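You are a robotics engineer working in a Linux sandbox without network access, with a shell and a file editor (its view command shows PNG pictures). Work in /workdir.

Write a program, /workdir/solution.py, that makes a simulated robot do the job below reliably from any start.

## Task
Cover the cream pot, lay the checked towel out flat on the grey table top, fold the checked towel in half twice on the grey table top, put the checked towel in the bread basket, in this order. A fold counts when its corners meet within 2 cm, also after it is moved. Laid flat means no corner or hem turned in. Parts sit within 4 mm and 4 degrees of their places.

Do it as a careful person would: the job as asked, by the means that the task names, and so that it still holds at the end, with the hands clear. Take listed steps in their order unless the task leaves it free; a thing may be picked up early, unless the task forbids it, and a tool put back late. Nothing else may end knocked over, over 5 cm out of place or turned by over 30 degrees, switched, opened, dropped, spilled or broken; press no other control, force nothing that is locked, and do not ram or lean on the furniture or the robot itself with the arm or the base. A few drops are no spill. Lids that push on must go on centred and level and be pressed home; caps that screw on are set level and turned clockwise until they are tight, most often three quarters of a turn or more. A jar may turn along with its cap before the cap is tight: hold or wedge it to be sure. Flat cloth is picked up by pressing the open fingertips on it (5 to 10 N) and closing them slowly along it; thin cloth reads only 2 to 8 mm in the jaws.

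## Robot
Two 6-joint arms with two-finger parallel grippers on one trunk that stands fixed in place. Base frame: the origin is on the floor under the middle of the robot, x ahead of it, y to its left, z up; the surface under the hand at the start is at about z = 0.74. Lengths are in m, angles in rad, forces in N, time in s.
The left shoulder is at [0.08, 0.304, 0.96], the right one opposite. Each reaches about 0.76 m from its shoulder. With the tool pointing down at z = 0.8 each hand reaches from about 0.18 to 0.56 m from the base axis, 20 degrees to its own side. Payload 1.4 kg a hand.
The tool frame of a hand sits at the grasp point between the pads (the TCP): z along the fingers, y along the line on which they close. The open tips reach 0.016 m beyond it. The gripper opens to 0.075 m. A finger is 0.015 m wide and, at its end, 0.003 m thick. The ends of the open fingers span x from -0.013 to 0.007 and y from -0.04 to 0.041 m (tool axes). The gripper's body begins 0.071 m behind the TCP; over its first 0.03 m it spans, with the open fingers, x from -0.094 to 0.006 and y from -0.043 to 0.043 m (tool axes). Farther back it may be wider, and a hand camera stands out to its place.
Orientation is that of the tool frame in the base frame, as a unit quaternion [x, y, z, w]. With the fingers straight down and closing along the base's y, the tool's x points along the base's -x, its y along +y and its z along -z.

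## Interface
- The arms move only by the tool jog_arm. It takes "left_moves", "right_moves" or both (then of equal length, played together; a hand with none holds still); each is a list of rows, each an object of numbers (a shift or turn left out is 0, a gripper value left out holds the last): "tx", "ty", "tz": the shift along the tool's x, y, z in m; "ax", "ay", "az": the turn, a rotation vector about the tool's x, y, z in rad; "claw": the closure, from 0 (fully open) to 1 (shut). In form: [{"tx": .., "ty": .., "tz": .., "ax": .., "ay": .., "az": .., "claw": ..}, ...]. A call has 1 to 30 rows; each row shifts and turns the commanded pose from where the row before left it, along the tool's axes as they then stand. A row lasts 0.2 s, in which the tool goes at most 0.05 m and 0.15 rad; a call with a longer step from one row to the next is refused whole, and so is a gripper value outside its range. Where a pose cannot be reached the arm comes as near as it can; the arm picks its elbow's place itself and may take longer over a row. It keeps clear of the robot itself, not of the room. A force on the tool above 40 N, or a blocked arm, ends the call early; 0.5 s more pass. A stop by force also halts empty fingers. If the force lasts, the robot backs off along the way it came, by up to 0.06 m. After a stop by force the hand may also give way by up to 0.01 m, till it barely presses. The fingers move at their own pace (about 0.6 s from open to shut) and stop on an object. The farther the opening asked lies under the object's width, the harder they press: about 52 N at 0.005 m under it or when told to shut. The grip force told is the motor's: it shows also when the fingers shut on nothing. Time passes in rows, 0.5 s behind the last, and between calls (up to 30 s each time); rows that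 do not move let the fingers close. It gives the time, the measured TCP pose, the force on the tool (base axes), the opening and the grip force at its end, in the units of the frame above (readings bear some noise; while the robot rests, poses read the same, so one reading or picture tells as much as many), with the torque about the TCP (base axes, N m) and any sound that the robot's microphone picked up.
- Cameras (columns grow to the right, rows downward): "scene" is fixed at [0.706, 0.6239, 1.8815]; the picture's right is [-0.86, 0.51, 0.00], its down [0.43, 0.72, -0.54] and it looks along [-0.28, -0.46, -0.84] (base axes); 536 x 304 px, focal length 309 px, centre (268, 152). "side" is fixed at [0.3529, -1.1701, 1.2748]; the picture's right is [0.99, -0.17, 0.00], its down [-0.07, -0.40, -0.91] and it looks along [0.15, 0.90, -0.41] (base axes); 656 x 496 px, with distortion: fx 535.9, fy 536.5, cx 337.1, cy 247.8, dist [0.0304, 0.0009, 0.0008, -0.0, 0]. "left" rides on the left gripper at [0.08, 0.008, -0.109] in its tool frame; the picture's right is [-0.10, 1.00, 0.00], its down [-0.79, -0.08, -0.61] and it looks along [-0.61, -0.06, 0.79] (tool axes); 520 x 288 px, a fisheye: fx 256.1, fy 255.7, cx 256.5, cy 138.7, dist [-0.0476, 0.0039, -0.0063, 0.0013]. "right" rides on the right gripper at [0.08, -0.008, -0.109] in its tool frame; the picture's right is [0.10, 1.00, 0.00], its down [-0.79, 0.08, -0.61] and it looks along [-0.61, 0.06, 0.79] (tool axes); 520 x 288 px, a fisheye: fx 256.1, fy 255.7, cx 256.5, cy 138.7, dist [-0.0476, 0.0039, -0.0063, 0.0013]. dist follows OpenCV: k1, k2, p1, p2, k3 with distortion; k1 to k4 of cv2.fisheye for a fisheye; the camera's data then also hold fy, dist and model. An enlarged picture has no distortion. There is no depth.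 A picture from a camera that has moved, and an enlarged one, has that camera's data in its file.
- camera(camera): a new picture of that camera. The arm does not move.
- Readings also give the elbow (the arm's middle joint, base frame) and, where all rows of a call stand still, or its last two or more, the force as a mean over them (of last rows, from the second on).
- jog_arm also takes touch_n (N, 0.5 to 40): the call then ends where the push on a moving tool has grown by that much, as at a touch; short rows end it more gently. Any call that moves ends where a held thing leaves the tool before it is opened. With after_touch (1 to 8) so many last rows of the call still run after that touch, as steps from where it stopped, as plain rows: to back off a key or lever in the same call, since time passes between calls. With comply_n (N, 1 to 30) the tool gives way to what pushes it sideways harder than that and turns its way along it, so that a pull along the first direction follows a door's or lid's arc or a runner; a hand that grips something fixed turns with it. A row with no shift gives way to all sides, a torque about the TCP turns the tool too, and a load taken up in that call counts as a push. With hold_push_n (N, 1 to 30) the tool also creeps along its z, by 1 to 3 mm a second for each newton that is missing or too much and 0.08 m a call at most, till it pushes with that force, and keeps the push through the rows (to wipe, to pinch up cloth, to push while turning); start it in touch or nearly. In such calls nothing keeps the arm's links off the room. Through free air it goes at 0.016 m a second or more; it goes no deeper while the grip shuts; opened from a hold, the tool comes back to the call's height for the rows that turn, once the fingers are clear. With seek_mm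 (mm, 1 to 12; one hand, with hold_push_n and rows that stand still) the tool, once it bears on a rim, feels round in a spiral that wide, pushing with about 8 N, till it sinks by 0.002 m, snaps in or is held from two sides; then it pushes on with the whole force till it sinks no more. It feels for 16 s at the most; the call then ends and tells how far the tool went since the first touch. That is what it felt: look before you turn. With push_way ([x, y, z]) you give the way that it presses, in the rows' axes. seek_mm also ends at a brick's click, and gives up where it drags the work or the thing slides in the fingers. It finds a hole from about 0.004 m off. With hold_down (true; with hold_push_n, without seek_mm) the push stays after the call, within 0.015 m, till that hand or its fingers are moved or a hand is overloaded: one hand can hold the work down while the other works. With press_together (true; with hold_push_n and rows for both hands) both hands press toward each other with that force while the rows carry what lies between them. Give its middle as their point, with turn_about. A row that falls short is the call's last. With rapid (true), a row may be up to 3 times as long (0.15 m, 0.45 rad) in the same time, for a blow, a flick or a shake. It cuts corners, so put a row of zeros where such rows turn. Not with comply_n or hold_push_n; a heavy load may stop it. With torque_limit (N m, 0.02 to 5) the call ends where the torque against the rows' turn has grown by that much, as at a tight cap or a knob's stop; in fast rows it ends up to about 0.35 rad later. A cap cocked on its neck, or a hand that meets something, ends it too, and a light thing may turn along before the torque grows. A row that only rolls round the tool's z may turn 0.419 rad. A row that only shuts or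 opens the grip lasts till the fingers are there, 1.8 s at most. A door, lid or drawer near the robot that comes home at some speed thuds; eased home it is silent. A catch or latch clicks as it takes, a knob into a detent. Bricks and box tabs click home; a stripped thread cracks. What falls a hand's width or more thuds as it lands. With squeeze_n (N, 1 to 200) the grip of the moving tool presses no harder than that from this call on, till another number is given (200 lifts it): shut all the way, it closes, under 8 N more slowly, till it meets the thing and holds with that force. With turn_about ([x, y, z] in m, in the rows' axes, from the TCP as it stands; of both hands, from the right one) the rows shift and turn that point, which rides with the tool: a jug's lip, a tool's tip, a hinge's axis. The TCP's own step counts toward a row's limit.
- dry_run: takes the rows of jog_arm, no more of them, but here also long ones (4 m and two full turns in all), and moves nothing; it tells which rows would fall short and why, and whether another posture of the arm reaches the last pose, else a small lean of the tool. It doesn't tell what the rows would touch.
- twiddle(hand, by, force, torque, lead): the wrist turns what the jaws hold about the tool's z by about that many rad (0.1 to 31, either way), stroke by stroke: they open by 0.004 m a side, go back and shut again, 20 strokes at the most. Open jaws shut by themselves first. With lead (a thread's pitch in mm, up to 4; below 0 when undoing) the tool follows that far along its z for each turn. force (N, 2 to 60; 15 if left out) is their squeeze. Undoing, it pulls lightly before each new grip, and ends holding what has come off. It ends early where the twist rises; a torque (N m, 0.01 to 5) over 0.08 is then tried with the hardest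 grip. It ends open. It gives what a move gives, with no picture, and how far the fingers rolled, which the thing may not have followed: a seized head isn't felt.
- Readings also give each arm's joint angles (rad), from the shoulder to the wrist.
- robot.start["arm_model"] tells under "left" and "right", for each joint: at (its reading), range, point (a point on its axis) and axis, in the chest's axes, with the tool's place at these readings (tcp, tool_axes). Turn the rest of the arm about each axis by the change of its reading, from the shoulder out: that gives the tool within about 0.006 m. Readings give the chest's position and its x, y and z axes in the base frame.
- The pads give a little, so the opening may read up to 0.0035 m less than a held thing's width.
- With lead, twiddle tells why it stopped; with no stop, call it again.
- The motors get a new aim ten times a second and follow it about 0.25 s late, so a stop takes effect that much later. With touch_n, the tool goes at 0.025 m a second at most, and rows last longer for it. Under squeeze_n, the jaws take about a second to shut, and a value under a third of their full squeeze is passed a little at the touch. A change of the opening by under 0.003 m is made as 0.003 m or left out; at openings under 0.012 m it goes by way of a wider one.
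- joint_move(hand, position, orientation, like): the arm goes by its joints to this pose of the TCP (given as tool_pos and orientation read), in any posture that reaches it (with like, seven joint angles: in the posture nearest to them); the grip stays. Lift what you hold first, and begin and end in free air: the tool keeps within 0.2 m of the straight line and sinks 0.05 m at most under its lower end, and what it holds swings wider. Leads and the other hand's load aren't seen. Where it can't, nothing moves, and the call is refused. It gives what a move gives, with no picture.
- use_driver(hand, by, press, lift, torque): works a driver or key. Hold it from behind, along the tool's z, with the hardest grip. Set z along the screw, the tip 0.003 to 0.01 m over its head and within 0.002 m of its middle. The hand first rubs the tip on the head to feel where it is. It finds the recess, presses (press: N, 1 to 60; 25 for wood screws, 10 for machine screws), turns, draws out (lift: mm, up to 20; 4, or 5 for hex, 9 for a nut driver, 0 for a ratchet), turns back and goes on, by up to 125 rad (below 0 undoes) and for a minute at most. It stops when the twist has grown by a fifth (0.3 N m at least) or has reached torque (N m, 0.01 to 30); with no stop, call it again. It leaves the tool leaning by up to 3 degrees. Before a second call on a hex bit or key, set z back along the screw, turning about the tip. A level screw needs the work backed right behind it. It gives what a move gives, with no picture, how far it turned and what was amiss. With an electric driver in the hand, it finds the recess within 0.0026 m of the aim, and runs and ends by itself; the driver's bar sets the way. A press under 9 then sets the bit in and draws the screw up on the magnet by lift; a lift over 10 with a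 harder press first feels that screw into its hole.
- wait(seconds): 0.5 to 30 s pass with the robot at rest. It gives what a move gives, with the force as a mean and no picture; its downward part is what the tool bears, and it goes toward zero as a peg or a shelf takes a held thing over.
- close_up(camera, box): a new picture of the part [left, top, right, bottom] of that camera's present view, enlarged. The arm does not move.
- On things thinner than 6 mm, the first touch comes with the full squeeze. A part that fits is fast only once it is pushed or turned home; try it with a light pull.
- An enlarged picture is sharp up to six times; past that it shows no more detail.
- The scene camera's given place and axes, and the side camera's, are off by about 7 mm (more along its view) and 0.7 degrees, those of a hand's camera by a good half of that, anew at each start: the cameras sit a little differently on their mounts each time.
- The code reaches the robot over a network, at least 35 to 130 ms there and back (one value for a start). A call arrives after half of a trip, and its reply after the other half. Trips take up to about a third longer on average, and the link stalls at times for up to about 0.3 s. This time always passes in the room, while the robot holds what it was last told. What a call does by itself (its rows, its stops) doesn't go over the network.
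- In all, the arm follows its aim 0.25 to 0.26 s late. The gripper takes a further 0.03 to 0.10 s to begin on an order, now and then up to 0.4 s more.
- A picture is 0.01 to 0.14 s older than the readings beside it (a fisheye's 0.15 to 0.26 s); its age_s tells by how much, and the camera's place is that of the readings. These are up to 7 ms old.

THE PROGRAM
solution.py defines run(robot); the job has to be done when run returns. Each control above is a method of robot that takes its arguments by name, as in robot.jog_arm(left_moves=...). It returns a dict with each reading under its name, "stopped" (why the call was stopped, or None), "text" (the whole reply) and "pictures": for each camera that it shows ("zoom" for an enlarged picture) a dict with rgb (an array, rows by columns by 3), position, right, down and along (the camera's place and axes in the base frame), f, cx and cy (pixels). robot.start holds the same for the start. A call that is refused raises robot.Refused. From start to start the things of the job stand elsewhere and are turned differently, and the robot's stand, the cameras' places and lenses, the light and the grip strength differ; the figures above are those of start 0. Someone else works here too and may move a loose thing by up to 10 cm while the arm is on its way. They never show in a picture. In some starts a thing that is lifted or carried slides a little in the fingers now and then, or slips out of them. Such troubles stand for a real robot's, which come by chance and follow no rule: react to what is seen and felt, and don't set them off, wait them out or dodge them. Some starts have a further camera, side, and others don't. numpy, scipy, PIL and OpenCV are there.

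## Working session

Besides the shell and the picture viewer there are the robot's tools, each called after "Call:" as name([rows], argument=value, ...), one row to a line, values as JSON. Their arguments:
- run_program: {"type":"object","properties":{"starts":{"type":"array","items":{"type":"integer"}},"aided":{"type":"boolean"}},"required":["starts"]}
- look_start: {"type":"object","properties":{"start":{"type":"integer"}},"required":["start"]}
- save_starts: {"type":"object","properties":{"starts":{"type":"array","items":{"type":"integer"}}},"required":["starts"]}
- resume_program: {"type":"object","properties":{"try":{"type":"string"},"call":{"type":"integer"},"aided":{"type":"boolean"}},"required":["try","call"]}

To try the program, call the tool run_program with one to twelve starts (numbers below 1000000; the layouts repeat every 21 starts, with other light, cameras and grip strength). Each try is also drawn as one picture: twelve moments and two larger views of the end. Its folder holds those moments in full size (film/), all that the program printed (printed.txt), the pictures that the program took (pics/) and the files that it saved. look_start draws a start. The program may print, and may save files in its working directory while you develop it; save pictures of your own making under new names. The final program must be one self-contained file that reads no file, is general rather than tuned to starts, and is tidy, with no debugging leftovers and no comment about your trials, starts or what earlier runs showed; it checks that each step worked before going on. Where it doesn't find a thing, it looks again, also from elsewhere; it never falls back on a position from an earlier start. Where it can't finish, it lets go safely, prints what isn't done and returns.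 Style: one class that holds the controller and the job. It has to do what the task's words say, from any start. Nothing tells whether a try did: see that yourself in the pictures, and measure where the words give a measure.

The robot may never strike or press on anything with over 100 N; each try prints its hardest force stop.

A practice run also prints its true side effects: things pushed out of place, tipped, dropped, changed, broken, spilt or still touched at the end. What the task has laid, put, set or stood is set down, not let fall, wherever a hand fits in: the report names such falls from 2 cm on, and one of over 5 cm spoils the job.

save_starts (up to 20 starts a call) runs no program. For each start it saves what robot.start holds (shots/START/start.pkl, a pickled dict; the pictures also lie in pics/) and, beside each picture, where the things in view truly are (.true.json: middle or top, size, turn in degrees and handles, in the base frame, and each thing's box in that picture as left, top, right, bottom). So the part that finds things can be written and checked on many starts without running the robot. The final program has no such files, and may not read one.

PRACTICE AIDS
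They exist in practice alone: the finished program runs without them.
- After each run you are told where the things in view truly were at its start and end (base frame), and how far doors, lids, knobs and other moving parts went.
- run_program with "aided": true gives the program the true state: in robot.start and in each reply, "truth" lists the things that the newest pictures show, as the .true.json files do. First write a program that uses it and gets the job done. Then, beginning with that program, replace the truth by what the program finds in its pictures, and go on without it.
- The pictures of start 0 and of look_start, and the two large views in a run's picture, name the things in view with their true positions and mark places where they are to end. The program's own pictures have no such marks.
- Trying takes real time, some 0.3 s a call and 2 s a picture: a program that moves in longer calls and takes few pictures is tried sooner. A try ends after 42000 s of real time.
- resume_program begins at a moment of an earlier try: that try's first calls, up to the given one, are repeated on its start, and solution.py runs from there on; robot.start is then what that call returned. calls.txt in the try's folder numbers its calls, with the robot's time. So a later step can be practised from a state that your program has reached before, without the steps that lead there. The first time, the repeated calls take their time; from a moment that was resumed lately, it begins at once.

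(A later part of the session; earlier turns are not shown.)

```bash
cd /workdir; cat src/00_head.py src/10_motion.py
```

```text
"""Cover the cream pot, lay the towel out flat, fold it twice and put it in the bread basket.

A place of a hand is six numbers: x, y, z of its fingertips, the heading (the way its camera
faces, seen from above) and the lean of the fingers toward that heading and to the left of it.
"""
import contextlib
import itertools
from types import SimpleNamespace

import cv2
import numpy as np
from scipy import ndimage
from scipy.optimize import least_squares
from scipy.spatial.transform import Rotation

HANDS = ("left", "right")
OTHER = {"left": "right", "right": "left"}
SIDE = {"left": 1.0, "right": -1.0}
UP = np.array([0.0, 0.0, 1.0])
STEPS = ("cover the pot", "lay the towel flat", "fold it twice", "put it in the basket")
SETBACKS = (RuntimeError, ValueError, IndexError)

# The robot.
SHOULDER = {"left": np.array([0.06, 0.3, 0.96]), "right": np.array([0.06, -0.3, 0.96])}
SHOULDER_OUT, UPPER_ARM, FOREARM, FOREARM_BEND, WRIST = 0.02, 0.264, 0.2522, 0.2402, 0.074
WRIST_TO_TCP = np.array([0.044, 0.0, 0.1663])
JOINT_LOW = np.array([-2.4, -1.4, 0.78, -1.42, -1.4, -1.95])
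JOINT_HIGH = np.array([2.4, 1.95, 2.95, 1.42, 1.4, 1.95])
POINTING_DOWN = np.diag([-1.0, 1.0, -1.0])
FULL_OPENING = 0.075
FINGERTIP = np.array([0.003, 0.0, 0.016])
BULGES = np.array([[0.085, 0.0, -0.16], [0.085, 0.0, -0.11], [0.0, 0.06, -0.055], [0.0, -0.06, -0.055], [-0.044, 0.0, -0.24],
                   [-0.094, 0.03, -0.071], [-0.094, -0.03, -0.071]])
UNDERSIDE = np.array([[x, y, z] for x, z in ((-0.094, -0.071), (-0.06, -0.065), (-0.03, -0.025), (0.0, -0.071), (0.1, -0.11))
                      for y in (-0.04, 0.0, 0.04)])
TRUNK_FRONT, TRUNK_TOP = 0.19, 0.93
WIDE_BOX = [90, 0, 430, 200]
FINGER_PEAKS = np.array([[0.0055, -0.0397, 0.016], [0.0055, 0.0397, 0.016]])

# The things.
TABLE_Z = 0.74
TOWEL_LONG, TOWEL_SHORT, CHECK = 0.47, 0.33, 0.0394
INSET, CREASE_BITE = 0.021, 0.05
HEAP_HANG, CORNER_HANG, HEM_HANG, DIAGONAL_HANG = 0.41, 0.555, 0.3, 0.22
LEAST_SPAN, HEM_SPAN, DIAGONAL_SPAN = 0.37, 0.445, 0.55
BASKET_HALF, BASKET_TOP = np.array([0.1525, 0.1175]), 0.785
TABLE_HALF, BOARD_HALF = np.array([0.345, 0.595]), np.array([0.047, 0.095])
SIGNS = np.array([[1, 1], [1, -1], [-1, -1], [-1, 1]])

# The pot and its lid: rings of (radius, height) from where the two meet. A pose is x, y, z and two tilts.
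POT = ((0.0365, -0.05), (0.037, -0.002), (0.036, 0.0))
LID = ((0.029, -0.007), (0.037, 0.0005), (0.0368, 0.0025), (0.011, 0.027), (0.0085, 0.03))
LID_ON_POT = POT[:1] + LID[1:]
LID_IN_HAND = ((0.011, 0.03), (0.0305, -0.007), *LID[1:3])
POT_RIM, KNOB = 0.803, 0.023

# The map of the table: a grid of points in the base frame.
CELL = 0.002
GRID = np.stack(np.meshgrid(np.arange(0, 1, CELL), np.arange(-1, 1, CELL), indexing="ij"), -1)


def turn(vector):
    """Rotation matrix of a rotation vector."""
    return cv2.Rodrigues(np.asarray(vector, float))[0]


def turn_between(first, second):
    """Rotation vector, in the axes of the first orientation, that leads to the second."""
    return Rotation.from_matrix(first.T @ second).as_rotvec()


def norm(vectors):
    return np.linalg.norm(vectors, axis=-1)


def unit(vectors):
    return vectors / (norm(vectors)[..., None] + 1e-12)


def bearing(vector):
    return np.arctan2(vector[1], vector[0])


def way(angle):
    return np.array([np.cos(angle), np.sin(angle)])


def wrap(angle):
    return (angle + np.pi) % (2 * np.pi) - np.pi


def at_height(points, z):
    points = np.asarray(points, float)[..., :2]
    return np.concatenate([points, np.full(points.shape[:-1] + (1,), z)], -1)


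def across(vector):
    return np.array([-vector[1], vector[0]])


def place_at(point, height, heading, lean=0.0, cant=0.0):
    """The place at some height over a point of the table."""
    return np.r_[point[:2], TABLE_Z + height, heading, lean, cant]


def slanted(point, height, heading, slant):
    """The place at which the fingers slant by so much along the base's x and y."""
    return place_at(point, height, heading, *(slant @ np.c_[way(heading), across(way(heading))]))


def shifted(place, step=(0, 0), rise=0.0):
    return place + np.r_[step, rise, 0, 0, 0]


def rolled(place, angle):
    """A place without cant, rolled about its heading."""
    heading, lean = place[3:5]
    return np.r_[place[:3], heading - lean * np.tan(angle / 2), lean * np.cos(angle) / np.sinc(angle / np.pi), angle]


def axes_at(place):
    return turn(place[3] * UP) @ turn([place[5], -place[4], 0]) @ POINTING_DOWN


def outside(pose, half, points):
    """How far points lie outside a rectangle with this middle and turn, seen from above."""
    return (abs((points[..., :2] - pose[:2]) @ np.c_[way(pose[2]), across(way(pose[2]))]) - half).max(-1)


def round_body(shape, pose):
    """Points on the rings of a round thing."""
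    ring = way(np.linspace(0, 2 * np.pi, 48, endpoint=False)).T
    return pose[:3] + np.array([at_height(radius * ring, z) for radius, z in shape]) @ turn([*pose[3:], 0]).T


def silhouette(view, points):
    """The pixels of a view that a convex thing with these points covers."""
    pixels = project(view, points).reshape(-1, 2).clip(-3000, 3000).astype(np.int32)
    return cv2.fillConvexPoly(np.zeros(view["rgb"].shape[:2], np.uint8), cv2.convexHull(pixels), 1) > 0


def disc(radius):
    """A round window on the map."""
    return cv2.getStructuringElement(cv2.MORPH_ELLIPSE, (2 * round(radius / CELL) + 1,) * 2)


def on_map(values, points):
    return ndimage.map_coordinates(values, np.moveaxis((points - GRID[0, 0]) / CELL, -1, 0), order=0)


def tool_pose(hand, joints):
    """Forward kinematics: position and axes of the tool."""
    swing, shoulder, elbow, pitch, sideways, roll = joints
    slopes = np.array([shoulder, shoulder + elbow - FOREARM_BEND, shoulder + elbow + pitch])
    links = np.array([UPPER_ARM, FOREARM, WRIST])
    plane = turn(swing * UP)
    axes = plane @ turn([0, slopes[2], 0]) @ turn([-sideways, 0, 0]) @ turn(roll * UP)
    wrist = plane @ [SHOULDER_OUT + links @ np.sin(slopes), 0, links @ np.cos(slopes)]
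    return SHOULDER[hand] + wrist + axes @ WRIST_TO_TCP, axes


def joint_angles(hand, position, axes):
    """Inverse kinematics; beyond its reach the arm comes out straight."""
    wrist = position - axes @ WRIST_TO_TCP - SHOULDER[hand]
    swing = bearing(wrist)
    local = turn(-swing * UP) @ axes
    slope = np.arctan2(local[0, 2], local[2, 2]) % (2 * np.pi)
    unrolled = np.array([np.cos(slope), 0, -np.sin(slope)]) @ local
    out = np.hypot(*wrist[:2]) - SHOULDER_OUT - WRIST * np.sin(slope)
    high = wrist[2] - WRIST * np.cos(slope)
    bend = np.arccos(np.clip((out**2 + high**2 - UPPER_ARM**2 - FOREARM**2) / (2 * UPPER_ARM * FOREARM), -1, 1))
    shoulder = np.arctan2(out, high) - np.arctan2(FOREARM * np.sin(bend), UPPER_ARM + FOREARM * np.cos(bend))
    elbow = bend + FOREARM_BEND
    return np.array([swing, shoulder, elbow, slope - shoulder - elbow,
                     np.arcsin(np.clip(local[1, 2], -1, 1)), -bearing(unrolled)])


def project(view, points):
    """Pixels at which points of the room appear in a view; points behind it land far outside."""
    x, y, z = np.moveaxis((np.asarray(points, float) - view["position"]) @ view["axes"], -1, 0)
    if view.get("model") == "fisheye":
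        radius = np.hypot(x, y) + 1e-9
        angle = np.minimum(np.arctan2(radius, z), 1.4)
        scale = angle * np.polyval([*view["dist"][::-1], 1], angle**2) / radius
    else:
        scale = 1 / np.maximum(z, 1e-3)
    return np.stack([view["cx"] + view["f"] * x * scale, view["cy"] + view.get("fy", view["f"]) * y * scale], -1) - 0.5


def sight_lines(view, pixels):
    """Unit directions, in the camera's axes, in which pixels look."""
    flat = (np.asarray(pixels, float) + 0.5 - [view["cx"], view["cy"]]) / [view["f"], view.get("fy", view["f"])]
    radius = norm(flat)[..., None]
    angle = np.arctan(radius)
    if view.get("model") == "fisheye":
        for _ in range(8):
            angle = radius / np.polyval([*view["dist"][::-1], 1], angle**2)
    return np.concatenate([unit(flat) * np.sin(angle), np.cos(angle)], -1)


class TowelJob:
    """The controller of both arms and the job that it does with them."""

    def __init__(self, robot):
        self.robot = robot
        self.state, self.done = robot.start, 0
        self.joint_error = {hand: np.zeros(6) for hand in HANDS}
        self.base_error = {hand: np.zeros(3) for hand in HANDS}
        self.aimed = {hand: self.reading(hand) for hand in HANDS}
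        self.place = {hand: np.r_[position + axes @ FINGERTIP, bearing(-axes[:, 0]), 0, 0]
                      for hand, (position, axes) in self.aimed.items()}
        self.table_middle, self.table_turn, self.centre, self.lane = None, 0.0, 0.0, 0.0
        self.pot = self.lid = self.basket = self.basket_edge = self.board = self.board_edge = None
        self.told_mount, self.mount, self.backward, self.floor = {}, {}, {}, {}
        for hand, (position, axes) in self.aimed.items():
            picture = robot.start["pictures"][hand]
            self.told_mount[hand] = self.mount[hand] = (
                (picture["position"] - position) @ axes,
                axes.T @ np.c_[picture["right"], picture["down"], picture["along"]])

    def reading(self, hand):
        return (np.array(self.state[hand + "_tool_pos"]),
                Rotation.from_quat(self.state[hand + "_orientation"]).as_matrix())

    def opening(self, hand):
        return self.state[hand + "_grip_width"]

    def corrected(self, hand, position, axes, sign=1):
        """The true pose for a reading of the tool or, with sign -1, the reading for a true pose."""
        shift = self.base_error[hand]
        joints = joint_angles(hand, position - shift * (sign < 0), axes)
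        moved, axes = tool_pose(hand, joints + sign * self.joint_error[hand])
        return position + moved - tool_pose(hand, joints)[0] + sign * shift, axes

    def pose(self, hand):
        return self.corrected(hand, *self.reading(hand))

    def fingertips(self, hand):
        position, axes = self.pose(hand)
        return position + axes @ FINGERTIP

    def in_reach(self, hand, point, axes):
        """Whether the fingertips can be at a point with the joints in range and the hand clear of things."""
        position = point - axes @ FINGERTIP - self.base_error[hand]
        joints = joint_angles(hand, position, axes) - self.joint_error[hand]
        bulges = position + BULGES @ axes.T
        underside = np.maximum(point, [-9, -9, TABLE_Z]) + (UNDERSIDE - FINGERTIP) @ axes.T
        return bool((joints > JOINT_LOW).all() and (joints < JOINT_HIGH).all()
                    and (bulges[:, 0] + np.maximum(bulges[:, 2] - TRUNK_TOP, 0) > TRUNK_FRONT).all()
                    and (underside[:, 2] > self.skyline(underside)).all())

    def skyline(self, points):
        """How high the covered pot and the basket's rim stand at some points, with a margin."""
        heights = np.zeros(len(points))
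        if self.pot is not None and self.covered():
            heights = np.interp(norm(points[:, :2] - self.pot[:2]), [0.025, 0.05, 0.07], [0.845, 0.822, 0.7])
        if self.basket is not None:
            heights = np.maximum(heights, (abs(self.off_basket(points)) < 0.02) * (BASKET_TOP + 0.005))
        return heights

    def off_basket(self, points):
        return outside(self.basket, BASKET_HALF, points)

    def orientation(self, hand, place, slack=2.0):
        """The tool's axes at a place, tilted by up to slack outward or toward the trunk as the reach needs."""
        axes = axes_at(place)
        outward = np.r_[way(bearing(place[:2] - SHOULDER[hand][:2]) - np.pi / 2), 0]
        for extra in np.arange(0, slack + 0.01, 0.025):
            for tilted in (turn(outward * extra) @ axes, turn([0, min(extra, 0.8), 0]) @ axes):
                if self.in_reach(hand, place[:3], tilted):
                    return tilted
        return None

    def tilt_needed(self, hand, place):
        axes = self.orientation(hand, place)
        return np.inf if axes is None else np.arccos(np.clip(-axes[2, 2], -1, 1))

    def command(self, hand, place):
        """The reading of the tool that puts the hand at a place or, too near the trunk, a little ahead of it."""
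        for ahead in np.arange(6) * 0.01:
            axes = self.orientation(hand, shifted(place, (ahead, 0)))
            if axes is not None:
                return self.corrected(hand, place[:3] + [ahead, 0, 0] - axes @ FINGERTIP, axes, -1)
        raise RuntimeError(f"the {hand} hand cannot reach {place[:3].round(2)}")

    def move(self, routes, pace=0.048, claw=None, rest=0, **options):
        """Take one or both hands, in step, along lists of places."""
        routes = {hand: np.vstack([self.place[hand], route]) for hand, route in routes.items()}
        legs = np.diff(list(routes.values()), axis=1)
        counts = np.maximum(norm(legs[..., :3]) / pace, norm(legs[..., 3:]) / max(0.135, 2.8 * pace)).max(0).astype(int) + 1
        marks = np.concatenate([leg + np.arange(1, count + 1) / count for leg, count in enumerate(counts)])
        paths = {}
        for hand, route in routes.items():
            places = np.array([np.interp(marks, range(len(route)), column) for column in route.T]).T
            paths[hand] = [self.command(hand, place) for place in places]
            paths[hand] += paths[hand][-1:] * rest
        for hand, route in routes.items():
            self.place[hand] = route[-1].copy()
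        self.follow(paths, claw, **options)

    def follow(self, paths, claw=None, **options):
        """Send poses, in terms of the readings, as rows; claw is one closure or one for each pose."""
        count = len(next(iter(paths.values())))
        claws = [None] * count if claw is None else np.broadcast_to(claw, count)
        rows, stride = {hand: [] for hand in paths}, 3 if options.get("rapid") else 1
        for index in range(count):
            steps = {hand: (path[index][0] - self.aimed[hand][0], turn_between(self.aimed[hand][1], path[index][1]))
                     for hand, path in paths.items()}
            parts = int(max(max(norm(shift) / 0.0498, norm(spin) / 0.148) for shift, spin in steps.values()) / stride) + 1
            for hand, (shift, spin) in steps.items():
                for part in range(parts):
                    step = np.r_[shift @ self.aimed[hand][1] @ turn(spin * part / parts), spin] / parts
                    row = dict(zip(("tx", "ty", "tz", "ax", "ay", "az"), step.round(6).tolist()))
                    rows[hand].append(row if claws[index] is None else {**row, "claw": float(claws[index])})
                self.aimed[hand] = paths[hand][index]
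        for first in range(0, len(rows[hand]), 30):
            self.state = self.robot.jog_arm(**{hand + "_moves": rows[hand][first:first + 30] for hand in rows}, **options)
            if self.state["stopped"] or "out of reach" in self.state["text"]:
                for hand in paths:
                    self.take_stock(hand)
                raise RuntimeError(f"a move fell short ({self.state['stopped'] or 'out of reach'})")
        for hand in paths:
            if self.place[hand][2] > TABLE_Z:
                self.track(hand)

    def take_stock(self, hand):
        """Start anew from where a hand has come to rest."""
        axes = self.pose(hand)[1]
        outward = bearing(self.fingertips(hand)[:2] - SHOULDER[hand][:2])
        heading = outward + wrap(bearing(axes[:, 1]) - np.pi / 2 - outward)
        self.aimed[hand] = self.reading(hand)
        self.place[hand] = np.r_[self.fingertips(hand), heading, np.arctan2(axes[:2, 2] @ way(heading), -axes[2, 2]), 0]

    def track(self, hand):
        """Draw the believed command toward the reading: sag and pressing set the two apart unseen."""
        position, axes = self.reading(hand)
        shift, spin = self.aimed[hand][0] - position, turn_between(axes, self.aimed[hand][1])
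        self.aimed[hand] = (position + np.clip(0.8 * shift, -0.005, 0.005), axes @ turn(np.clip(0.8 * spin, -0.02, 0.02)))

    def settle(self, hands, within=0.002, tries=3):
        """Make up for the joints' friction till the hands are at their places."""
        for _ in range(tries):
            paths = {}
            for hand in hands:
                wanted, (position, axes) = self.command(hand, self.place[hand]), self.reading(hand)
                if norm(wanted[0] - position) > within:
                    paths[hand] = [(self.aimed[hand][0] + wanted[0] - position,
                                    wanted[1] @ axes.T @ self.aimed[hand][1])] * 2
            if not paths:
                return
            self.follow(paths)

    def nudge(self, steps, pace=0.012, **options):
        """Shift hands by a step each in short rows, keeping what settling has made up."""
        shares = np.linspace(0, 1, int(max(map(norm, steps.values())) / pace) + 2)[1:]
        paths = {}
        for hand, step in steps.items():
            position, axes = self.aimed[hand]
            self.place[hand][:3] += step
            paths[hand] = [(position + share * step, axes) for share in shares]
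        self.follow(paths, **options)

    def lift(self, hands, height, **options):
        self.move({hand: [shifted(self.place[hand], rise=height)] for hand in hands}, **options)

    def grip(self, hands, width):
        """Set the jaws, also where the arm falls short of its pose."""
        with contextlib.suppress(RuntimeError):
            self.follow({hand: [self.aimed[hand]] for hand in hands}, 1 - width / FULL_OPENING)

    def spot(self, ahead, aside):
        """A point on the table, measured from its middle away from the robot and to the left."""
        return self.table_middle + ahead * way(self.table_turn) + aside * across(way(self.table_turn))

    def on_table(self, points):
        """The reverse of spot."""
        return (points[..., :2] - self.table_middle) @ np.c_[way(self.table_turn), across(way(self.table_turn))]

    def abreast(self, x):
        """How far ahead of the table's middle a point lies that is x ahead of the robot."""
        return self.on_table(np.array([x, 0.0]))[0]

    def station(self, hand, ahead, aside, height, heading=None, lean=0.0):
        """A place over the table. The hand faces away from its shoulder or, as far as the wrist rolls, a given way."""
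        point = self.spot(ahead, aside)
        outward = bearing(point - SHOULDER[hand][:2])
        roll = 0 if heading is None else np.clip(self.table_turn + heading - outward, -1.65, 1.65)
        return place_at(point, height, outward + roll, lean)

    def park(self, hand):
        """Take an empty hand up and out of the other's way."""
        aside = place_at([0.3, 0.42 * SIDE[hand]], 0.28, 0.3 * SIDE[hand], 0.2)
        if norm(self.place[hand] - aside) > 0.001:
            self.move({hand: [self.raised(hand), aside]}, claw=0)

    def raised(self, hand):
        """The place over a hand at which it is clear of everything on the table."""
        return shifted(self.place[hand], rise=max(TABLE_Z + 0.13 - self.place[hand][2], 0))
```

```bash
cd /workdir; cat src/50_fold.py
```

```text
    # ------------------------------------------------------------------ folding the towel and putting it away

    def frame_of(self, towel):
        """The middle of the rectangle round the towel, and the steps from there to its far and its left side."""
        box = self.rectangle_of(towel)[0]
        ahead, aside = sorted((box[1:3] - box[:2]) / 2, key=lambda step: -abs(unit(step) @ way(self.table_turn)))
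        return box.mean(0), ahead * np.sign(ahead @ way(self.table_turn)), aside * np.sign(aside @ across(way(self.table_turn)))

    @staticmethod
    def reach_of(towel, point, direction):
        """How far the stripes that run in a direction go on from a point."""
        steps, aside = np.arange(0, 0.3, CELL / 2), np.linspace(-0.5, 0.5, 20, endpoint=False) * CHECK
        band = point + steps[:, None, None] * direction + aside[:, None] * across(direction)
        swing = abs(on_map(towel.blue, band) @ np.exp(2j * np.pi * aside / CHECK)) * on_map(towel.mask, band).any(1)
        return steps[swing > 0.45 * np.median(swing[swing > 0])].max()

    @staticmethod
    def course(origin, direction, heading, steps):
        """Places along a line, from rows of the distance, the height and the fingers' backward slant."""
        return [slanted(origin + distance * direction, height, heading, -slant * direction) for distance, height, slant in steps]

    def trail(self, courses):
        """Lift the cloth clear of the table and trail it out along its course."""
        self.move({hand: [np.r_[self.place[hand][:2], course[0][2], self.place[hand][3:]]] for hand, course in courses.items()}, pace=0.03)
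        self.note("shot2", "lifted")
        self.move({hand: course[:1] for hand, course in courses.items()}, pace=0.03, rest=4)
        self.check_hold(courses)
        self.note("shot2", "hangs")
        self.move({hand: course[1:] for hand, course in courses.items()}, pace=0.02, rest=1)
        self.check_hold(courses)
        self.note("shot2", "down")

    @staticmethod
    def phase_of(blue, mask, point, direction):
        """The swing of a map's blueness with the checks along a direction, near a point, as a complex number."""
        offsets = GRID[mask] - point[:2]
        weights = np.exp(-(norm(offsets) / 0.035)**2) + 1e-12
        swing = blue[mask] - np.average(blue[mask], weights=weights)
        return np.average(swing * np.exp(-2j * np.pi * (offsets @ direction) / CHECK), weights=weights)

    def midway(self, towel, point, direction, length):
        """The middle of the cloth, so long in a direction, on a line through a point, judged by the hems that show."""
        middles = []
        for step in (direction, -direction):
            end = point + self.reach_of(towel, point, step) * step
            beyond = end + np.outer([0.008], step) + np.outer([-0.02, 0, 0.02], across(step))
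            if on_map(towel.seen, beyond).all() and (abs(self.on_table(beyond)) < TABLE_HALF).all():
                middles.append(end - (length / 2 + 0.004) * step)
        return np.mean(middles or [point], 0)

    def crease_of(self, towel, along, direction, length, insets):
        """The cloth's middle line, which runs between two rows of checks, with a point so far in from each of its ends."""
        def on_line(point):
            return point + self.miss(crease, towel.blue, towel.mask, point) * direction

        middle = self.frame_of(towel)[0]
        line = [self.midway(towel, middle + share * along, direction, length) for share in np.linspace(-0.7, 0.7, 7)]
        border = np.exp(1.33j * np.sign(sum(self.phase_of(towel.blue, towel.mask, point, direction).imag for point in line)))
        crease = SimpleNamespace(direction=direction, border=border, mask=towel.mask, ends=[])
        self.note("aim", [round(1000 * float(self.miss(crease, towel.blue, towel.mask, point))) for point in line])
        for points, outward, inset in zip((line[4:], line[:3]), (unit(along), -unit(along)), insets):
            point = on_line(np.median(points, 0))
            crease.ends.append(on_line(point + (self.reach_of(towel, point, outward) - inset) * outward))
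        return crease

    def miss(self, crease, blue, mask, point):
        """How far a crease lies from a point, by the checks on a map."""
        return -np.angle(self.phase_of(blue, mask, point, crease.direction) / crease.border) * CHECK / (2 * np.pi)

    def pinch_crease(self, crease, places):
        """Press the fingertips down on both sides of a crease, look that they are evenly placed, and pinch it up."""
        def press_miss(hand):
            view = self.look(hand)
            blue, seen = self.mapped(view, self.blueness(view), self.fingertips(hand)[2])
            return self.miss(crease, blue, seen & crease.mask, self.fingertips(hand))

        unsure = places
        self.hover(places, CREASE_BITE)
        for tries_left in range(3, -1, -1):
            self.press(unsure, 0.0012, 3)
            misses = {hand: press_miss(hand) for hand in unsure}
            self.note("misses", {hand: round(1000 * off, 1) for hand, off in misses.items()})
            unsure = {hand: shifted(places[hand], 0.6 * off * crease.direction) for hand, off in misses.items() if abs(off) > 0.0035}
            if not unsure or not tries_left:
                break
            places.update(unsure)
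            self.nudge({hand: 0.045 * UP for hand in unsure}, 0.025)
            self.move({hand: [shifted(place, rise=0.02)] for hand, place in unsure.items()})
        self.level(places)
        self.floor.update({hand: self.fingertips(hand)[2] - TABLE_Z for hand in places})
        if not self.gather(places, CREASE_BITE, 0.03):
            raise RuntimeError("the jaws do not catch the crease")
        self.note("ridge", *places)

    def fold_lengthwise(self, towel):
        """Pinch up the middle of both short hems and trail the two halves out, one on the other. Returns the strip."""
        ahead, aside = self.frame_of(towel)[1:]
        crease = self.crease_of(towel, aside, unit(ahead), TOWEL_SHORT, (0.016, 0.016))
        self.pinch_crease(crease, {hand: self.grasp_place(hand, point, aside, 0.15) for hand, point in zip(HANDS, crease.ends)})
        apart = norm(self.fingertips("left") - self.fingertips("right"))
        start = min(-0.02, self.abreast(0.56))
        travel = min(0.23, start - self.abreast(0.29))
        centre = np.clip(self.on_table(np.array([0.4, 0.05]))[1], self.basket_edge + 0.29, 0.33)
        steps = [(share * travel, height, slant) for share, height, slant in
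                 ((0, 0.172, 0), (0, 0.15, 0), (0.3, 0.13, 0.08), (0.55, 0.097, 0.2), (0.88, 0.045, 0.54), (1, 0.022, 0.6))]
        self.trail({hand: self.course(self.spot(start, centre + apart / 2 * SIDE[hand]), -way(self.table_turn),
                                      self.table_turn + np.pi / 2 * np.sign(self.place[hand][3] - self.table_turn), steps) for hand in HANDS})
        self.let_go(HANDS, 0.035)
        return self.checked(self.overlook(centre), TOWEL_LONG, TOWEL_SHORT / 2)

    def take_ridge(self, towel):
        """Pinch up a ridge across the strip at its first crease, where both layers follow, and take the ridge's other end by its flanks."""
        ahead, aside = self.frame_of(towel)[1:]
        crease, ahead = self.crease_of(towel, ahead, unit(aside), TOWEL_LONG, (0.024, 0.012)), unit(ahead)
        far = self.grasp_place("left", crease.ends[0], ahead, 0.05)
        if far is None:
            raise RuntimeError("the towel lies out of reach")
        near = place_at(crease.ends[1], 0, bearing(ahead), max(far[4], np.interp(crease.ends[1][0], [0.28, 0.32], [0, 0.15])))
        self.park("left")
        self.pinch_crease(crease, {"right": near})
        self.move({"right": [rolled(shifted(self.place["right"], 0.004 * ahead, self.floor["right"] - 0.002), 1.1)]}, pace=0.02)
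        self.settle(["right"], 0.003, 1)
        self.note("shot2", "aside")
        self.move({"left": [shifted(far, 0.05 * crease.direction, 0.16), shifted(far, 0.012 * ahead, 0.075)]}, claw=0.49, rest=2)
        towel = self.towel_in([self.look("left", WIDE_BOX)])
        beside = [far[:2] + 2 * CHECK * side * crease.direction for side in (1, -1)]
        hems = [self.reach_of(towel, point - 0.03 * ahead, ahead) - 0.054 for point in beside]
        misses = [self.miss(crease, towel.blue, towel.mask, point) for point in beside]
        self.note("hem", np.array(hems) * 1000, np.array(misses) * 1000, far, self.floor)
        far = shifted(far, np.mean(hems) * ahead + np.mean(misses) * crease.direction, self.floor["left"])
        self.move({"left": [shifted(far, rise=0.045)]}, pace=0.025)
        self.settle(["left"], 0.0015, 3)
        self.nudge({"left": -0.034 * UP})
        self.settle(["left"], 0.003, 1)
        self.note("ridge", "left")
        self.grip(["left"], 0)
        self.note("shot2", "gripped", self.opening("left"))
        self.check_hold(HANDS)

    def fold_across(self, towel):
        """Hang the strip by its middle over the table's left edge and draw it back, which lays both halves out evenly. Returns the packet."""
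        self.take_ridge(towel)
        apart, far = norm(self.fingertips("left") - self.fingertips("right")) + 0.004, self.place["left"][:2]
        ahead, heading = way(self.table_turn), self.table_turn
        # Both hands tilt the hanging cloth to the slant that it keeps when one hand holds it alone.
        self.move({"left": [place_at(far, 0.24, heading + 0.05, 0.19, -0.45), place_at(far + [-0.025, 0.05], 0.29, heading - 0.05, 0.62, -0.44)],
                   "right": [place_at(far - apart * ahead, 0.24, heading - 0.05, 0.12, 0.7),
                             place_at(far + [-0.025, 0.05] - 0.913 * apart * ahead, 0.29 - 0.408 * apart, heading + 0.1, 0.57, 0.67)]}, pace=0.03, rest=2)
        self.check_hold(HANDS)
        self.note("shot2", "tilted")
        self.let_go(["right"], 0.03)
        self.park("right")
        lane = max(-0.215, self.abreast(0.3))
        travel = max(0.3, TABLE_HALF[1] - self.on_table(np.array([0.4, 0.08]))[1])
        course = [place_at(self.spot(lane + 0.15 * max(inward, 0), TABLE_HALF[1] - inward), height, heading - 0.3 * lying, 0.6 - 0.45 * lying, 0.6 * lying)
                  for inward, height, lying in ((-0.06, 0.27, 0), (-0.06, 0.1, 0), (0.02, 0.08, 0.3), (0.14, 0.04, 0.85), (travel, 0.022, 1))]
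        self.move({"left": course[:1]}, pace=0.035, rest=3)
        self.note("shot2", "hangs")
        self.move({"left": course[1:]}, pace=0.022, rest=1)
        self.check_hold(["left"])
        self.note("shot2", "drawn")
        self.let_go(["left"], 0.025)
        return self.checked(self.overlook(TABLE_HALF[1] - travel + 0.11), TOWEL_LONG / 2, TOWEL_SHORT / 2)

    def checked(self, towel, long, short):
        """Pass a folded towel on if it is no bigger than it should be: a layer whose corner is off stands out."""
        box = self.rectangle_of(towel)[0]
        excess = np.sort(norm(box[1:3] - box[:2])) - [short, long]
        self.note("folded", towel, excess)
        if excess.max() > 0.03 or excess.min() < -0.01:
            raise RuntimeError("the corners of the fold do not meet")
        return towel

    def scoop(self, towel):
        """Slide the right hand's lower finger under the last crease and shut the jaws on all four layers."""
        middle, ahead, aside = self.frame_of(towel)
        inward = unit(aside)
        crease = middle - inward * self.reach_of(towel, middle, -inward)
        start = place_at(crease - 0.003 * inward - 0.004 * unit(ahead), 0.018, bearing(ahead), 0, 1.1)
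        self.move({"right": [self.raised("right"), shifted(start, rise=0.1), shifted(start, rise=0.02)]}, claw=0.47)
        self.settle(["right"], 0.0025, 2)
        self.nudge({"right": -0.026 * UP})
        self.nudge({"right": np.r_[0.052 * inward, 0]}, 0.005, touch_n=18)
        self.grip(["right"], 0)
        self.note("scooped", self.opening("right"))
        self.check_hold(["right"])
        self.move({"right": [place_at(crease, 0.07, start[3], 0, 0.8)]}, pace=0.025)

    def put_in_basket(self, towel):
        """Draw the packet by its crease in a bend over the basket's rim, so that its corners trail all the way."""
        self.park("left")
        self.confirm_basket()
        self.scoop(towel)
        along = way(self.basket[2])
        course = [place_at(self.basket[:2] + ahead * along + aside * across(along), height, self.basket[2] + heading, 0, cant)
                  for ahead, aside, height, heading, cant in
                  ((0.12, 0.26, 0.12, 0.3, 0.4), (0.165, 0.12, 0.14, 0.1, 0.3), (0.165, 0, 0.15, -0.4, 0.3), (0.11, -0.06, 0.15, -1.1, 0.4),
                   (0.02, -0.04, 0.11, -1.6, 0.5), (-0.07, 0, 0.03, -1.57, 0.4))]
        for part in (course[:2], course[2:4], course[4:]):
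            self.move({"right": part}, pace=0.025)
            self.note("shot2", "drawn")
        self.check_hold(["right"])
        self.let_go(["right"], 0.03)
        towel = self.checked(self.towel_in([self.view_down("right", self.basket, 0.22)]), TOWEL_LONG / 2, TOWEL_SHORT / 2)
        self.note("in basket", self.off_basket(towel.points).max())
        if self.off_basket(towel.points).max() > 0.01:
            raise RuntimeError("the towel does not lie in the basket")

    def confirm_basket(self):
        """Look at the basket anew, since it may have been moved."""
        views = [self.look("scene")]
        for swing in (-0.6, 0.6, 0):
            self.regard("right", at_height(self.basket, TABLE_Z), 0.26, swing)
            views.append(self.look("right"))
        if not self.find_basket(views):
            raise RuntimeError("the basket is not to be seen")

    # ------------------------------------------------------------------ the whole job

    def lid_sits(self):
        hand = min(HANDS, key=lambda hand: norm(self.pot[:3] - SHOULDER[hand]))
        self.park(OTHER[hand])
        sits = self.inspect_pot(hand) and self.covered()
        self.park(hand)
        return sits

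    def come_to_rest(self):
        """Lower whatever a hand still holds, let it go and take both hands clear."""
        for hand in HANDS:
            self.take_stock(hand)
            with contextlib.suppress(*SETBACKS):
                if self.holds(hand):
                    self.move({hand: [place_at(self.place[hand], 0.03, *self.place[hand][3:])]}, pace=0.02, touch_n=12)
            with contextlib.suppress(*SETBACKS):
                self.give_up_hold(hand)

    def work(self):
        """Take the steps in their order, and start over where one goes wrong."""
        self.survey()
        for _ in range(5):
            self.done = 0
            self.cover_pot()
            self.done = 1
            self.note("COVERED")
            towel = self.flatten()
            self.done = 2
            self.note("FLAT")
            try:
                towel = self.fold_across(self.fold_lengthwise(towel))
                self.done = 3
                self.put_in_basket(towel)
                if self.lid_sits():
                    return
            except SETBACKS as setback:
                self.note("TROUBLE", setback)
                self.recover()
        raise RuntimeError("the towel does not come out neatly")

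    def run(self):
        try:
            self.work()
            print("The job is done.")
        except (*SETBACKS, self.robot.Refused) as setback:
            self.come_to_rest()
            print(f"Not done: {', '.join(STEPS[self.done:])} ({setback}).")
```

Call:
resume_program(try="062_start142", call=263, aided=true)

```text
start 142: the program ran to its end; ended at 410 s after 33 calls; force stops 0; side effects: none; picture: runs/063_start142/film.png
truly, at the start (base frame, m): sour cream lid middle [0.645, 0.432, 0.765], turned -166.0 degrees; checked towel middle [0.445, 0.362, 0.764], its own corners [[0.348, 0.319, 0.741], [0.383, 0.454, 0.741], [0.459, 0.396, 0.792], [0.467, 0.262, 0.772]], 21% lying open; grey table top top [0.585, -0.025, 0.74], turned -90.0 degrees; basket top [0.44, -0.322, 0.745], turned -110.0 degrees; sour cream pot middle [0.635, 0.28, 0.775], turned -90.0 degrees; serving board middle [0.635, 0.33, 0.744], turned -90.0 degrees; bread basket middle [0.44, -0.322, 0.762], turned -110.0 degrees
truly, at the end (base frame, m): sour cream lid middle [0.638, 0.28, 0.814], turned -178.0 degrees; checked towel middle [0.497, 0.276, 0.745], its own corners [[0.588, 0.329, 0.747], [0.599, 0.339, 0.773], [0.613, 0.327, 0.779], [0.586, 0.317, 0.741]], 26% lying open; grey table top top [0.585, -0.025, 0.74], turned -90.0 degrees; basket top [0.44, -0.322, 0.745], turned -110.0 degrees; sour cream pot middle [0.636, 0.28, 0.775], turned -91.0 degrees; serving board middle [0.636, 0.33, 0.744], turned -91.0 degrees; steamer leaflet middle [0.864, 0.21, 0.883], turned -90.0 degrees; bread basket middle [0.44, -0.322, 0.762], turned -110.0 degrees; kefir jar lid middle [0.47, -0.682, 0.747], turned 90.0 degrees
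```

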